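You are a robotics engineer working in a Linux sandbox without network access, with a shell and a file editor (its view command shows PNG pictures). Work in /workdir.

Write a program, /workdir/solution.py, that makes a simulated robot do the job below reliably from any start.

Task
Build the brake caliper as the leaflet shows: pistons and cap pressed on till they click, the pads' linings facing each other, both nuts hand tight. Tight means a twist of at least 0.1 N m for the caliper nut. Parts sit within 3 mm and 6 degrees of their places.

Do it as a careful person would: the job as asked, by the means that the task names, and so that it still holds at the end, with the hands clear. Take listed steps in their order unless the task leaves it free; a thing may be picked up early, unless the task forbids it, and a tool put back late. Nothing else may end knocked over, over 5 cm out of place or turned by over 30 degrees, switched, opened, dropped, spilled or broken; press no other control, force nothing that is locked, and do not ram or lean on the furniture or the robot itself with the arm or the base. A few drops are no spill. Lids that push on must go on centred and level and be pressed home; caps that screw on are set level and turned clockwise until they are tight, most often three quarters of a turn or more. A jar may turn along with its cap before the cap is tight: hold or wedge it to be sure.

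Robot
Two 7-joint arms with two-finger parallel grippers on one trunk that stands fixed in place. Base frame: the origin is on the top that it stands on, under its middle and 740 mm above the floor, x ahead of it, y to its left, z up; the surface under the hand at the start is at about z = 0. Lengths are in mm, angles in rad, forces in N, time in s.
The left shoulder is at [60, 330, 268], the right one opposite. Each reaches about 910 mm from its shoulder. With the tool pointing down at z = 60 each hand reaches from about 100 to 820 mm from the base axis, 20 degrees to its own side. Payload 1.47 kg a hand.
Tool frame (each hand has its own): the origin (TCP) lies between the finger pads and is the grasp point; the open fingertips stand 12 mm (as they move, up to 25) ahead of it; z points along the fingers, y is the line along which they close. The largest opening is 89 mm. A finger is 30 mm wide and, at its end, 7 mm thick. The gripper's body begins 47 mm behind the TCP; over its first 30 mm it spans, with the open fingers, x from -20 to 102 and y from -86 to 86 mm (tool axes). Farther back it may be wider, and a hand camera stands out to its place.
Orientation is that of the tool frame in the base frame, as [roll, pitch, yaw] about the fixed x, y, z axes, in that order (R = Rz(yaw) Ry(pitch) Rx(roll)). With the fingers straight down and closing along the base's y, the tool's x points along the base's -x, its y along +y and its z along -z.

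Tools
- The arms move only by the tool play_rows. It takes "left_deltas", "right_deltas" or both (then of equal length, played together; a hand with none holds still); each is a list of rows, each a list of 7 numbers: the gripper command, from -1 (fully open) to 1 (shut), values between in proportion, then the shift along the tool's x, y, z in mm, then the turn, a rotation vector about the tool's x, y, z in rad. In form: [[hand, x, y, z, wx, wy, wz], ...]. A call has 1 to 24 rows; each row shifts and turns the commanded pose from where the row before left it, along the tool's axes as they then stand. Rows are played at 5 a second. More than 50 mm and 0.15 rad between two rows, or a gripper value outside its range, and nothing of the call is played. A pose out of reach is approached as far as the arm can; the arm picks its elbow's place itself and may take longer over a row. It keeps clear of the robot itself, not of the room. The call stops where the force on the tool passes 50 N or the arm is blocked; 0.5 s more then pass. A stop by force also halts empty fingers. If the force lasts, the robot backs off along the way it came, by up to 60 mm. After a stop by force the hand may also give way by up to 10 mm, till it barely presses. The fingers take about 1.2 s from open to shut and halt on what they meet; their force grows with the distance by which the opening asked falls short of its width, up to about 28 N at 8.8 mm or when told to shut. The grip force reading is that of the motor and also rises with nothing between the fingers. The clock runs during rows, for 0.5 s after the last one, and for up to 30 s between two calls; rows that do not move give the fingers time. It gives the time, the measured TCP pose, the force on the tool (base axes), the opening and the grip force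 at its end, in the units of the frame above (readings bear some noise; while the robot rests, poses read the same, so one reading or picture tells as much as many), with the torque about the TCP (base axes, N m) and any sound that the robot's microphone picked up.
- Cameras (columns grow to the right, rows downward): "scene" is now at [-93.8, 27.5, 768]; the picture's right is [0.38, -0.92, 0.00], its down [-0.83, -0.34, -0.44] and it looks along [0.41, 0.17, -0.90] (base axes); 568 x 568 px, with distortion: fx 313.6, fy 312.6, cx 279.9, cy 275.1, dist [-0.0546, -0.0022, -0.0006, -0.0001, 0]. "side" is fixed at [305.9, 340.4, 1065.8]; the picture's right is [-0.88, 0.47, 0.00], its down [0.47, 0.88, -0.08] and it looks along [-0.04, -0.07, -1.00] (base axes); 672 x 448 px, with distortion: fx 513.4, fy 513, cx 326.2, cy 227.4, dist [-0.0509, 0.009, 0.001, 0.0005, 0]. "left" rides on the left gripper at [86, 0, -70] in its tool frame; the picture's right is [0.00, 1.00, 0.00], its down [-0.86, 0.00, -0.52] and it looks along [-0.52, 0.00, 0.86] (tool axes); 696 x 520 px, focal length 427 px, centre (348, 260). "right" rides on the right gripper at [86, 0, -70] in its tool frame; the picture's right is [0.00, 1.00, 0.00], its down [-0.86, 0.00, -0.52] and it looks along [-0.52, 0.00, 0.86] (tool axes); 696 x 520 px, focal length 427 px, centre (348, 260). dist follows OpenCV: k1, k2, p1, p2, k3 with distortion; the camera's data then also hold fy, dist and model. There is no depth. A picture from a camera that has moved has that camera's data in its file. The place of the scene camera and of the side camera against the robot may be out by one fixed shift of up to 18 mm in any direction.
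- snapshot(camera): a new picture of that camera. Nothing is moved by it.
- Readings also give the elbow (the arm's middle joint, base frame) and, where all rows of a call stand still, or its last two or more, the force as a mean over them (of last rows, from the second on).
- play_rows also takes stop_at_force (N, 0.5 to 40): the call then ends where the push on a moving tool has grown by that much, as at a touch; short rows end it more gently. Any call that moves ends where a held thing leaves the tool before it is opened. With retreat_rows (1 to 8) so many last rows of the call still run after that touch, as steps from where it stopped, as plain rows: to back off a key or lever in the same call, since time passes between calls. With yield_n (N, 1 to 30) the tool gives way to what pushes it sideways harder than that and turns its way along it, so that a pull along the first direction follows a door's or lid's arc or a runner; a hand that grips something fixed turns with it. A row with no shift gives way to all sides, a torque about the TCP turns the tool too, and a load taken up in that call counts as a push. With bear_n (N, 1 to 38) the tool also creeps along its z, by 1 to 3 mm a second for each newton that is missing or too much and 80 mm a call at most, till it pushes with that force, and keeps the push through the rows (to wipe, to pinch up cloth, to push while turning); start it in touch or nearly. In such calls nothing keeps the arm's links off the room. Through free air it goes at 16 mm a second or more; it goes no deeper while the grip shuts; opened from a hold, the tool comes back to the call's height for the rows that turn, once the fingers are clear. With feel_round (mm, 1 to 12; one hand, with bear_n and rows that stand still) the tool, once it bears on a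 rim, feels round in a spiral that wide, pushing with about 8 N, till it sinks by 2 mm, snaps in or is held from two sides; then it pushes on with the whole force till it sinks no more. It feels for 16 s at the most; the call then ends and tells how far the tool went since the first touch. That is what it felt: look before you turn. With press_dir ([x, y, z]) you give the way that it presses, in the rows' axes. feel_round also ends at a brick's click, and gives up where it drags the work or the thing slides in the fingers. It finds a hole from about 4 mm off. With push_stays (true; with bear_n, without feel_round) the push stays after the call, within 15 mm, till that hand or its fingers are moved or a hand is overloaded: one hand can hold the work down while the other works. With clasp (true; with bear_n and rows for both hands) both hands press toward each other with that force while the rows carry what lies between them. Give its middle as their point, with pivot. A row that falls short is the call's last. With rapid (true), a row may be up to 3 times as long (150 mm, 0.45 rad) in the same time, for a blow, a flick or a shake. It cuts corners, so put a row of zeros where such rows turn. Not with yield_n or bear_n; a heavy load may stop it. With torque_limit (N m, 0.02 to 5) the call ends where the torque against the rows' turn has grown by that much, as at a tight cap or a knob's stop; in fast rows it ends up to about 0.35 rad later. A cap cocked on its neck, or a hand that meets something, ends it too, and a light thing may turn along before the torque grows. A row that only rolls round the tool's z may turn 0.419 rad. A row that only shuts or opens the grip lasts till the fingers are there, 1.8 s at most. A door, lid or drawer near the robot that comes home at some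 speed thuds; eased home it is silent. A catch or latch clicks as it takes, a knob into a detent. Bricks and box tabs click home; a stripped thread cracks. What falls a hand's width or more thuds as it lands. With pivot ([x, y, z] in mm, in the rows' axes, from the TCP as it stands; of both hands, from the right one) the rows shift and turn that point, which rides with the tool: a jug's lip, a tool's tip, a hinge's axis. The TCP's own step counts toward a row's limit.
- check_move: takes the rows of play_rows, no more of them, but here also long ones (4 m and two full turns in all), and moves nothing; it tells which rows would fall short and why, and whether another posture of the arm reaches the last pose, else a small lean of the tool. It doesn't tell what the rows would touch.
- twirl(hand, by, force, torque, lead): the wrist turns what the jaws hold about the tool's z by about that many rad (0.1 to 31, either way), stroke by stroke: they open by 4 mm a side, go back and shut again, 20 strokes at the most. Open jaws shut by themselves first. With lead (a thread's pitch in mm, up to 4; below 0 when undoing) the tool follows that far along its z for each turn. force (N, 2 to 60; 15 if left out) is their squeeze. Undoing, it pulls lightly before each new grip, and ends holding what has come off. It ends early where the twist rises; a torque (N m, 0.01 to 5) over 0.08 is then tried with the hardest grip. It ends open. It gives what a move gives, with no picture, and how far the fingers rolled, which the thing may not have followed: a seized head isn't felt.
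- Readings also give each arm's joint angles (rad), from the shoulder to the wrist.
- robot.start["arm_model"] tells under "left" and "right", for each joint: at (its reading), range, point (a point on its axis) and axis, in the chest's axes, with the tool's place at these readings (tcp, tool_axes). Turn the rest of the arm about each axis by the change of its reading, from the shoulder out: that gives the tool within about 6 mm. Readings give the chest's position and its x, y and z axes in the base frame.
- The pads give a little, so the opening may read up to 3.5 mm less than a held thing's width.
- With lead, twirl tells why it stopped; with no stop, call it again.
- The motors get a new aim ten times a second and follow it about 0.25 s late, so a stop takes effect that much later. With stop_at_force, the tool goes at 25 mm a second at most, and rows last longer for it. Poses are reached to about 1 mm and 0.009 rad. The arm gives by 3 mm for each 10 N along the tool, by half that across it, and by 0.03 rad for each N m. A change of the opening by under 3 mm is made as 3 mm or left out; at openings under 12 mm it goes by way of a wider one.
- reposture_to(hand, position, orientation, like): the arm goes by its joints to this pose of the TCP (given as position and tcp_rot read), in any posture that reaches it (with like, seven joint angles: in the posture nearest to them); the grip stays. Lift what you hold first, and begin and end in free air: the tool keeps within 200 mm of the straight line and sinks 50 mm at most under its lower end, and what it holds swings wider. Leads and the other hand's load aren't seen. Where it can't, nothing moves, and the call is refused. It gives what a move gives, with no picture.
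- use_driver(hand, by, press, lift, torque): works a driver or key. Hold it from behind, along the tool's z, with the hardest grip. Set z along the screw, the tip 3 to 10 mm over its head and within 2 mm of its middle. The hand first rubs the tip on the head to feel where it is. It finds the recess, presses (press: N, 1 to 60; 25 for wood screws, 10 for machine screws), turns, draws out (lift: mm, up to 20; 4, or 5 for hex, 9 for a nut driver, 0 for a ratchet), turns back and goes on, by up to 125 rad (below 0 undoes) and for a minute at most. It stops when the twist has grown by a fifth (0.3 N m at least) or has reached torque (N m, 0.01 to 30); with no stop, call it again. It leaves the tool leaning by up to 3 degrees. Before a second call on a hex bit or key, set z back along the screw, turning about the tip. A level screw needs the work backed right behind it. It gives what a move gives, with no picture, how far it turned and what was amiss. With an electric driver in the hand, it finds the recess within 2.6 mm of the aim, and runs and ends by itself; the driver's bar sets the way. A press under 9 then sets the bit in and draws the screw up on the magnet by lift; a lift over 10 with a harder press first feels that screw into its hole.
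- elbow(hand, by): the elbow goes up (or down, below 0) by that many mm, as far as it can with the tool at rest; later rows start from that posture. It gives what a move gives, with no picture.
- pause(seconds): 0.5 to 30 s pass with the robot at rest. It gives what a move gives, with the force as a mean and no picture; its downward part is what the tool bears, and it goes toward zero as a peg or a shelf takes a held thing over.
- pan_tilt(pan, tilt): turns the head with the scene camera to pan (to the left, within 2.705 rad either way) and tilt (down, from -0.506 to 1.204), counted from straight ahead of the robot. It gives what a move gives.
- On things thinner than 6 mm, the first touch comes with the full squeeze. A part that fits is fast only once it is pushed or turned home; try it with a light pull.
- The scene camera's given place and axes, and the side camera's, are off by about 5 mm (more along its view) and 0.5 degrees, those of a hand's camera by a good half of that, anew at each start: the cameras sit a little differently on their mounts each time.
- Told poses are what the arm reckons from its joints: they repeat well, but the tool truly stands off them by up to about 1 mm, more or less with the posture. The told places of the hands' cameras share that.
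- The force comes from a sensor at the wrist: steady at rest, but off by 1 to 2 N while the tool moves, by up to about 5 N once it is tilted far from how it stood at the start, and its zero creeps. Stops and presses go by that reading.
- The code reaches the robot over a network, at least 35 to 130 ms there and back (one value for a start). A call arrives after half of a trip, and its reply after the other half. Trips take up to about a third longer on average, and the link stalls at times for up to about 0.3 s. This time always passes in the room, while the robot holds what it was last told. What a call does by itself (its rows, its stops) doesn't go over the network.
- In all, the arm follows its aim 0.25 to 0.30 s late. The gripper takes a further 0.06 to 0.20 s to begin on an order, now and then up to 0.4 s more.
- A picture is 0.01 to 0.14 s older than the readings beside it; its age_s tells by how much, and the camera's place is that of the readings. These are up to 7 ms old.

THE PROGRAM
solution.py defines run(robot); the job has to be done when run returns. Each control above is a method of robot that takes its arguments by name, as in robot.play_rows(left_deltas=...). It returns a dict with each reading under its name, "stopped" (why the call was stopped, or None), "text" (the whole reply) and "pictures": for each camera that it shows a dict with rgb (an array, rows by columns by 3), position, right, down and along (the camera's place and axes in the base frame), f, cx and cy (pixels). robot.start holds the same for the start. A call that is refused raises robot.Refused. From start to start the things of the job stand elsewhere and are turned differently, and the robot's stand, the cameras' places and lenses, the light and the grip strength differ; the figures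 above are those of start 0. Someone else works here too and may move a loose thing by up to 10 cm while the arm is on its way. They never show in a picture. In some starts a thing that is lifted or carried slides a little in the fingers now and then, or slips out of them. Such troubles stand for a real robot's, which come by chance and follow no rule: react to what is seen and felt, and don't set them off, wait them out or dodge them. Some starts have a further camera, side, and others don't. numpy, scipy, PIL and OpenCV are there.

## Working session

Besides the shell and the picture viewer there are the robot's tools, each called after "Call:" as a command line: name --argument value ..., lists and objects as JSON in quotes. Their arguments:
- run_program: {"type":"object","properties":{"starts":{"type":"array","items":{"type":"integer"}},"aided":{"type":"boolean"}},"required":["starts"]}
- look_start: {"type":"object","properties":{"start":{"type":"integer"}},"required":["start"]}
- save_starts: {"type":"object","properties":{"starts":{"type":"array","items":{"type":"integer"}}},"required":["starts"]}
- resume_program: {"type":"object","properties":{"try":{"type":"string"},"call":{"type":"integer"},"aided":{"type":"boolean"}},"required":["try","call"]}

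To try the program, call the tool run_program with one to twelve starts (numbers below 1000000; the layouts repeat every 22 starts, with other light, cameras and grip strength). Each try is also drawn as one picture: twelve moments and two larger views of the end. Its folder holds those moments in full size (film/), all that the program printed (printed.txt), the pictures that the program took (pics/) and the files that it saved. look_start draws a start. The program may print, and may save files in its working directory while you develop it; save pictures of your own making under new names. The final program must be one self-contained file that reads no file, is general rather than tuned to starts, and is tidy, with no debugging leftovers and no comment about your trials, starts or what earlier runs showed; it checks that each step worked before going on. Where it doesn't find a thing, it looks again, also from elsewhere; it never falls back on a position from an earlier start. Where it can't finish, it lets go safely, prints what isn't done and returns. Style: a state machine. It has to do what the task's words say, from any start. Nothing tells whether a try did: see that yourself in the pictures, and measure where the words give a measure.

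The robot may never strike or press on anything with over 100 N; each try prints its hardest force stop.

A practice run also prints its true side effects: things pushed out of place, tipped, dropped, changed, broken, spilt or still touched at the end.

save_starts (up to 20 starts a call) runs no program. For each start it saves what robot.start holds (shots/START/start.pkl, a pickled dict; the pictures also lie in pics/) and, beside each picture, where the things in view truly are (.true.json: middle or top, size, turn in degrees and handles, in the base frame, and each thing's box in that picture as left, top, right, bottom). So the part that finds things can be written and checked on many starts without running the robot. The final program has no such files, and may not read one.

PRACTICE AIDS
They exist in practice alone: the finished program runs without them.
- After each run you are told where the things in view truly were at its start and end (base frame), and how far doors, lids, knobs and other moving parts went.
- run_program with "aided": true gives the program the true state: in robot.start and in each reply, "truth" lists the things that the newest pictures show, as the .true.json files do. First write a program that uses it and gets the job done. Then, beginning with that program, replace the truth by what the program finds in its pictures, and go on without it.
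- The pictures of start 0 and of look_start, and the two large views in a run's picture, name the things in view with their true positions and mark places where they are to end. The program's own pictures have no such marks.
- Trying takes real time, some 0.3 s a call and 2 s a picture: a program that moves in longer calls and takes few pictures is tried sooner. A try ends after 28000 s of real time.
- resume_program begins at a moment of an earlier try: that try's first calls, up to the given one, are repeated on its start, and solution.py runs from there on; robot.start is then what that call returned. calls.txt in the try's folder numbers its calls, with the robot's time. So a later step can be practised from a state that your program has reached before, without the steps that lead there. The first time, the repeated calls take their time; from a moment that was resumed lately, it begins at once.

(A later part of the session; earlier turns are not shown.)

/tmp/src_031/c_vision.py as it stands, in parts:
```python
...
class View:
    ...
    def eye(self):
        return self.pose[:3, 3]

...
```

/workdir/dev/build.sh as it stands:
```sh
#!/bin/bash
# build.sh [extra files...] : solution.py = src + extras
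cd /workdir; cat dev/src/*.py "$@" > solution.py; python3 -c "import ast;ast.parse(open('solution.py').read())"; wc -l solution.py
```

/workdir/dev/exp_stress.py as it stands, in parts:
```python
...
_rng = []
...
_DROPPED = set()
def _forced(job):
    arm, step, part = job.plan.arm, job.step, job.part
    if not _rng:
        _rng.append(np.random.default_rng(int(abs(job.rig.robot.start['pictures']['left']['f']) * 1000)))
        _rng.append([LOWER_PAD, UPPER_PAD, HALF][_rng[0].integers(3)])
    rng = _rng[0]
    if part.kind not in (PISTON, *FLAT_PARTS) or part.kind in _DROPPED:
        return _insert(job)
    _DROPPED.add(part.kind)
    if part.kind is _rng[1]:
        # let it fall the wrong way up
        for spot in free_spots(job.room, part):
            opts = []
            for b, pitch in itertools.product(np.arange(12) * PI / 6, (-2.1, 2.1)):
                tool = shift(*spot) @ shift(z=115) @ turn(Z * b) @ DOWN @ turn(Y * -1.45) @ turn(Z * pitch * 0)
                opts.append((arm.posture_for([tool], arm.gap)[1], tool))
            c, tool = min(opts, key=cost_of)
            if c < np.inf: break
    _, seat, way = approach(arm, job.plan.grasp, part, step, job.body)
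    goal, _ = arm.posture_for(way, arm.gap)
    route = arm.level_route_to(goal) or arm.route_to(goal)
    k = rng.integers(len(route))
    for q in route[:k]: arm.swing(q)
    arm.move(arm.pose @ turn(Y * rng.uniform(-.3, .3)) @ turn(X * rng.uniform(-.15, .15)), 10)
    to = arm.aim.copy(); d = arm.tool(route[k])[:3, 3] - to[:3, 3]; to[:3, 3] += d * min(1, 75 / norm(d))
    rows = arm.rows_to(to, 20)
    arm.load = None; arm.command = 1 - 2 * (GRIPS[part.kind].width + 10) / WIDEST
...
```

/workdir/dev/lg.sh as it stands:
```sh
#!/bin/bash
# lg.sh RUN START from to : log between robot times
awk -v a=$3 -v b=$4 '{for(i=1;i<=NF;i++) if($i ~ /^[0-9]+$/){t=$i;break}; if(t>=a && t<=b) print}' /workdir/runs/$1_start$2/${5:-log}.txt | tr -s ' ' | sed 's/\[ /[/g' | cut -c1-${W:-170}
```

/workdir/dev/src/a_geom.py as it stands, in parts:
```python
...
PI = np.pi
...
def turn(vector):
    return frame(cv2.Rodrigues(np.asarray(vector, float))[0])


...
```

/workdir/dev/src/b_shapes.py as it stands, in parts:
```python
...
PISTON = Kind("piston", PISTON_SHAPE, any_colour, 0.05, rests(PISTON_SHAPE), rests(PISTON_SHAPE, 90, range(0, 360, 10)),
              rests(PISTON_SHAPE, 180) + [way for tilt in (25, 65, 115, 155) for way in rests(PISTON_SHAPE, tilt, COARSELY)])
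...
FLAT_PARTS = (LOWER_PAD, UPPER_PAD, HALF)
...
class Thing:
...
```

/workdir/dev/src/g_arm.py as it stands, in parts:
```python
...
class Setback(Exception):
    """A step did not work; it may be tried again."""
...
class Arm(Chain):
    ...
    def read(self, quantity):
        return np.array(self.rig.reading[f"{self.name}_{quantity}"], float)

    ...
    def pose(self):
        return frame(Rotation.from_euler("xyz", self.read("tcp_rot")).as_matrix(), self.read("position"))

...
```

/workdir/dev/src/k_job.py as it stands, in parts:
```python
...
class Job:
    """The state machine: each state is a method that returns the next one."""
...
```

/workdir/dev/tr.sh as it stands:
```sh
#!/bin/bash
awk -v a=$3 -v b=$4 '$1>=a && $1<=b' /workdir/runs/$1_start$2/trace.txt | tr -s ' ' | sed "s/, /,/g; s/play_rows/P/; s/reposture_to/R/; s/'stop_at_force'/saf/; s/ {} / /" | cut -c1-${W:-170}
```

```bash
cd /workdir/dev; python3 - <<'E'
s=open('exp_stress.py').read()
a=s.index("    if part.kind is _rng[1]:"); b=s.index("    _, seat, way = approach")
s=s[:a]+s[b:]
s=s.replace("    if part.kind not in (PISTON, *FLAT_PARTS) or part.kind in _DROPPED:","    if part.kind not in (PISTON, *FLAT_PARTS) or part.kind in _DROPPED or part.kind is _rng[1]:")
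s+='''
_pick = Job.pick
def _flip_first(job):
    if not _rng or job.part.kind is not _rng[1] or 'flip' in _DROPPED:
        return _pick(job)
    _DROPPED.add('flip'); G = globals(); keep = G['direct_plan'], G['handover_plan']
    G['direct_plan'], G['handover_plan'] = (lambda *a: None), _reverse_plan
    try: nxt = _pick(job)
    finally: G['direct_plan'], G['handover_plan'] = keep
    if job.plan.relay: nxt = nxt()
    nxt()
    raise Setback(f"FORCED flip of {job.part.kind.name}: {bool(job.plan.relay)}")
Job.pick = _flip_first
'''
open('exp_stress.py','w').write(s)
open('build_stress.sh','w').write('''#!/bin/bash
cd /workdir/dev; python3 - <<'F'
s=open('src/j_plan.py').read(); s=s[s.index('def handover_plan'):s.index('def layover_plan')]
s=s.replace('def handover_plan','def _reverse_plan').replace(' or part.pose[2, 2] > 0.2','').replace('Thing(part.kind, np.eye(4))','Thing(part.kind, turn(PI * X))')
open('/tmp/rev.py','w').write('\\n\\n'+s)
F
./build.sh /workdir/dev/dbg.py /tmp/rev.py /workdir/dev/exp_stress.py
''')
E
chmod +x build_stress.sh; ./build_stress.sh
```

```text
2151 solution.py
```

Call:
run_program --starts '[360,361,362,363]' --aided true

```text
start 360: the program ran to its end; ended at 3632 s after 1768 calls; force stops 0; side effects: none; picture: runs/033_start360/film.png
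truly, at the start (base frame, mm): caliper body middle [260.0, 29.0, 60.0], turned -4.0 degrees; pad pin middle [175.0, 190.0, 32.0], turned -90.0 degrees; brake pad middle [271.0, 290.0, 23.0], turned -90.0 degrees; pad pin middle [175.0, 150.0, 32.0], turned -90.0 degrees; brake pad middle [271.0, 180.0, 23.0], turned 90.0 degrees; outer caliper half middle [215.0, -250.0, 31.0], turned 97.0 degrees; brake piston middle [175.0, 310.0, 20.0], turned -90.0 degrees; caliper nut middle [192.0, -131.0, 15.0], turned -172.0 degrees; brake piston middle [175.0, 247.0, 20.0], turned -90.0 degrees; caliper nut middle [138.0, -220.0, 10.0], turned 178.0 degrees; bleed nipple cap middle [130.0, -185.0, 7.0], turned 177.0 degrees; brake caliper leaflet middle [484.0, 144.0, 133.0], turned -90.0 degrees; brake pad board middle [225.0, 235.0, 12.0], turned -90.0 degrees; orange t-shirt middle [467.0, -247.0, 44.0], its own corners (two of the hem, then the upper outer ends) [[373.0, -256.0, 4.0], [477.0, -228.0, 2.0], [386.0, -376.0, 12.0], [398.0, -188.0, 1.0]], the middle of its top edge [577.0, -280.0, 5.0], 12% lying open; caliper parts board middle [235.0, -217.0, 9.0], turned -89.0 degrees
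truly, at the end (base frame, mm): caliper body middle [260.0, 28.0, 60.0], turned -4.0 degrees; pad pin middle [235.0, 51.0, 61.0], turned -94.0 degrees; brake pad middle [260.0, 30.0, 65.0], turned -4.0 degrees; pad pin middle [287.0, 47.0, 61.0], turned -81.0 degrees; brake pad middle [260.0, 30.0, 74.0], turned 176.0 degrees; outer caliper half middle [226.0, -85.0, 17.0], turned 160.0 degrees; brake piston middle [278.0, 21.0, 49.0], turned -92.0 degrees; caliper nut middle [192.0, -132.0, 15.0], turned -172.0 degrees; brake piston middle [241.0, 23.0, 49.0], turned -137.0 degrees; caliper nut middle [137.0, -220.0, 10.0], turned 175.0 degrees; bleed nipple cap middle [130.0, -185.0, 7.0], turned 177.0 degrees; orange t-shirt middle [467.0, -247.0, 44.0], its own corners (two of the hem, then the upper outer ends) [[373.0, -256.0, 4.0], [477.0, -228.0, 2.0], [386.0, -376.0, 12.0], [398.0, -188.0, 1.0]], the middle of its top edge [577.0, -280.0, 5.0], 12% lying open; caliper parts board middle [235.0, -218.0, 9.0], turned -89.0 degrees
Setback: the left arm falls short
Setback: the piston slipped out of the fingers
Setback: the piston does not go into its seat
Setback: out of the left arm's reach
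Setback: the piston is not where it was
Setback: the piston is not where it was
Setback: no way to take the piston
Setback: the piston is not where it was
Setback: FORCED flip of pad with its lining up: False
Setback: the pad with its lining up sits wrongly
Setback: the pad with its lining up is not where it was
Setback: FORCED drop of pad with its lining down
Setback: FORCED drop of outer half
Setback: no way to take the outer half
Setback: no way to take the outer half
Setback: no way to take the outer half
Setback: no way to take the outer half
Setback: no way to take the outer half
Setback: no way to take the outer half
Setback: no way to take the outer half
Not done: outer half, nut, nut, cap

start 361: the program ran to its end; ended at 2122 s after 960 calls; force stops 0; side effects: none; picture: runs/033_start361/film.png
truly, at the start (base frame, mm): caliper body middle [212.0, 12.0, 60.0], turned 175.0 degrees; pad pin middle [225.0, 240.0, 32.0], turned -90.0 degrees; brake pad middle [321.0, 340.0, 23.0], turned -90.0 degrees; pad pin middle [225.0, 200.0, 32.0], turned -90.0 degrees; brake pad middle [321.0, 230.0, 23.0], turned 90.0 degrees; outer caliper half middle [304.0, -275.0, 25.0], turned 145.0 degrees; brake piston middle [225.0, 360.0, 20.0], turned -90.0 degrees; caliper nut middle [243.0, -274.0, 8.0], turned 83.0 degrees; brake piston middle [258.0, 278.0, 20.0], turned 90.0 degrees; caliper nut middle [206.0, -153.0, 15.0], turned 133.0 degrees; bleed nipple cap middle [177.0, -251.0, 7.0], turned 49.0 degrees; brake caliper leaflet middle [535.0, 135.0, 133.0], turned -88.0 degrees; orange t-shirt middle [517.0, -198.0, 44.0], its own corners (two of the hem, then the upper outer ends) [[423.0, -206.0, 4.0], [527.0, -179.0, 2.0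], [436.0, -327.0, 12.0], [448.0, -138.0, 1.0]], the middle of its top edge [627.0, -230.0, 5.0], 12% lying open; brake pad board middle [275.0, 285.0, 12.0], turned -90.0 degrees; caliper parts board middle [285.0, -165.0, 9.0], turned -89.0 degrees
truly, at the end (base frame, mm): caliper body middle [212.0, 12.0, 60.0], turned 175.0 degrees; pad pin middle [237.0, -10.0, 61.0], turned -4.0 degrees; brake pad middle [213.0, 10.0, 65.0], turned 175.0 degrees; pad pin middle [185.0, -5.0, 61.0], turned -171.0 degrees; brake pad middle [213.0, 10.0, 74.0], turned -6.0 degrees; outer caliper half middle [235.0, -50.0, 31.0], turned 169.0 degrees; brake piston middle [231.0, 17.0, 49.0], turned -67.0 degrees; caliper nut middle [243.0, -274.0, 8.0], turned 83.0 degrees; brake piston middle [195.0, 20.0, 49.0], turned -120.0 degrees; caliper nut middle [206.0, -153.0, 15.0], turned 133.0 degrees; bleed nipple cap middle [177.0, -251.0, 7.0], turned 49.0 degrees; orange t-shirt middle [517.0, -198.0, 44.0], its own corners (two of the hem, then the upper outer ends) [[423.0, -206.0, 4.0], [527.0, -179.0, 2.0], [436.0, -327.0, 12.0], [448.0, -138.0, 1.0]], the middle of its top edge [627.0, -230.0, 5.0], 12% lying open; caliper parts board middle [285.0, -165.0, 9.0], turned -89.0 degrees
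Setback: FORCED drop of piston
Setback: FORCED flip of pad with its lining up: False
Setback: FORCED drop of pad with its lining down
Setback: FORCED drop of outer half
Setback: no way to take the outer half
Setback: no way to take the outer half
Setback: no way to take the outer half
Setback: no way to take the outer half
Setback: no way to take the outer half
Setback: no way to take the outer half
Setback: no way to take the outer half
Not done: outer half, nut, nut, cap

start 362: the program ran to its end; ended at 2588 s after 1144 calls; force stops 0; side effects: none; picture: runs/033_start362/film.png
truly, at the start (base frame, mm): caliper body middle [146.0, 178.0, 60.0], turned 3.0 degrees; brake pad middle [271.0, 490.0, 23.0], turned -90.0 degrees; brake pad middle [271.0, 380.0, 23.0], turned 90.0 degrees; outer caliper half middle [284.0, 27.0, 36.0], turned 55.0 degrees; brake piston middle [175.0, 510.0, 20.0], turned -90.0 degrees; caliper nut middle [194.0, -104.0, 15.0], turned -40.0 degrees; brake piston middle [175.0, 447.0, 20.0], turned -90.0 degrees; caliper nut middle [136.0, -102.0, 8.0], turned -85.0 degrees; bleed nipple cap middle [150.0, -12.0, 16.0], turned -142.0 degrees; orange t-shirt middle [467.0, -47.0, 44.0], its own corners (two of the hem, then the upper outer ends) [[373.0, -56.0, 4.0], [477.0, -28.0, 2.0], [386.0, -176.0, 12.0], [398.0, 12.0, 1.0]], the middle of its top edge [577.0, -80.0, 5.0], 12% lying open; brake caliper leaflet middle [468.0, 316.0, 133.0], turned -90.0 degrees; caliper parts board middle [229.0, -6.0, 9.0], turned -82.0 degrees; brake pad board middle [225.0, 435.0, 12.0], turned -90.0 degrees
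truly, at the end (base frame, mm): caliper body middle [146.0, 178.0, 60.0], turned 3.0 degrees; brake pad middle [147.0, 180.0, 65.0], turned 3.0 degrees; brake pad middle [146.0, 180.0, 74.0], turned -177.0 degrees; outer caliper half middle [147.0, 178.0, 102.0], turned 3.0 degrees; brake piston middle [165.0, 173.0, 49.0], turned -163.0 degrees; caliper nut middle [203.0, 181.0, 112.0], turned -9.0 degrees; brake piston middle [128.0, 171.0, 49.0], turned 167.0 degrees; caliper nut middle [89.0, 175.0, 112.0], turned -67.0 degrees; bleed nipple cap middle [147.0, 178.0, 119.0], turned -122.0 degrees; orange t-shirt middle [467.0, -47.0, 44.0], its own corners (two of the hem, then the upper outer ends) [[373.0, -56.0, 4.0], [477.0, -28.0, 2.0], [386.0, -176.0, 12.0], [398.0, 12.0, 1.0]], the middle of its top edge [577.0, -80.0, 5.0], 12% lying open
Setback: FORCED drop of piston
Setback: FORCED flip of pad with its lining up: False
Setback: the right arm falls short
Setback: it found no way there; nothing moved
Setback: FORCED drop of outer half
Setback: the nut is not where it was
The caliper is built.

start 363: the program ran to its end; ended at 2839 s after 1243 calls; force stops 0; side effects: none; picture: runs/033_start363/film.png
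truly, at the start (base frame, mm): caliper body middle [240.0, 203.0, 60.0], turned -73.0 degrees; pad pin middle [175.0, 390.0, 32.0], turned -90.0 degrees; brake pad middle [271.0, 490.0, 23.0], turned -90.0 degrees; pad pin middle [175.0, 350.0, 32.0], turned -90.0 degrees; brake pad middle [271.0, 380.0, 23.0], turned 90.0 degrees; outer caliper half middle [227.0, 39.0, 34.0], turned -16.0 degrees; brake piston middle [175.0, 510.0, 20.0], turned -90.0 degrees; caliper nut middle [144.0, -119.0, 10.0], turned 141.0 degrees; brake piston middle [175.0, 447.0, 20.0], turned -90.0 degrees; caliper nut middle [125.0, -61.0, 6.0], turned -99.0 degrees; bleed nipple cap middle [235.0, -58.0, 16.0], turned -135.0 degrees; orange t-shirt middle [467.0, -47.0, 44.0], its own corners (two of the hem, then the upper outer ends) [[373.0, -56.0, 4.0], [477.0, -28.0, 2.0], [386.0, -176.0, 12.0], [398.0, 12.0, 1.0]], the middle of its top edge [577.0, -80.0, 5.0], 12% lying open; brake caliper leaflet middle [460.0, 278.0, 133.0], turned -84.0 degrees; caliper parts board middle [225.0, -15.0, 9.0], turned -90.0 degrees
truly, at the end (base frame, mm): caliper body middle [240.0, 203.0, 60.0], turned -73.0 degrees; pad pin middle [267.0, 184.0, 61.0], turned 153.0 degrees; brake pad middle [242.0, 204.0, 65.0], turned -73.0 degrees; pad pin middle [252.0, 234.0, 61.0], turned -67.0 degrees; brake pad middle [242.0, 203.0, 74.0], turned 106.0 degrees; outer caliper half middle [240.0, 203.0, 102.0], turned -73.0 degrees; brake piston middle [228.0, 219.0, 49.0], turned 151.0 degrees; caliper nut middle [223.0, 257.0, 112.0], turned 5.0 degrees; brake piston middle [239.0, 183.0, 49.0], turned -157.0 degrees; caliper nut middle [256.0, 148.0, 112.0], turned -131.0 degrees; bleed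 nipple cap middle [240.0, 202.0, 119.0], turned 159.0 degrees; orange t-shirt middle [467.0, -47.0, 44.0], its own corners (two of the hem, then the upper outer ends) [[373.0, -56.0, 4.0], [477.0, -28.0, 2.0], [386.0, -176.0, 12.0], [398.0, 12.0, 1.0]], the middle of its top edge [577.0, -80.0, 5.0], 12% lying open
Setback: FORCED drop of piston
Setback: FORCED flip of pad with its lining up: False
Setback: FORCED drop of pad with its lining down
Setback: the pad with its lining down slipped out of the fingers
Setback: the pad with its lining down is not where it was
Setback: the pad with its lining down is not where it was
Setback: the pad with its lining down is not where it was
solution.py:1004: UserWarning: Gimbal lock detected. Setting third angle to zero since it is not possible to uniquely determine all angles.
  self.travel(posture)
Setback: FORCED drop of outer half
Setback: the outer half slipped out of the fingers
The caliper is built.
```

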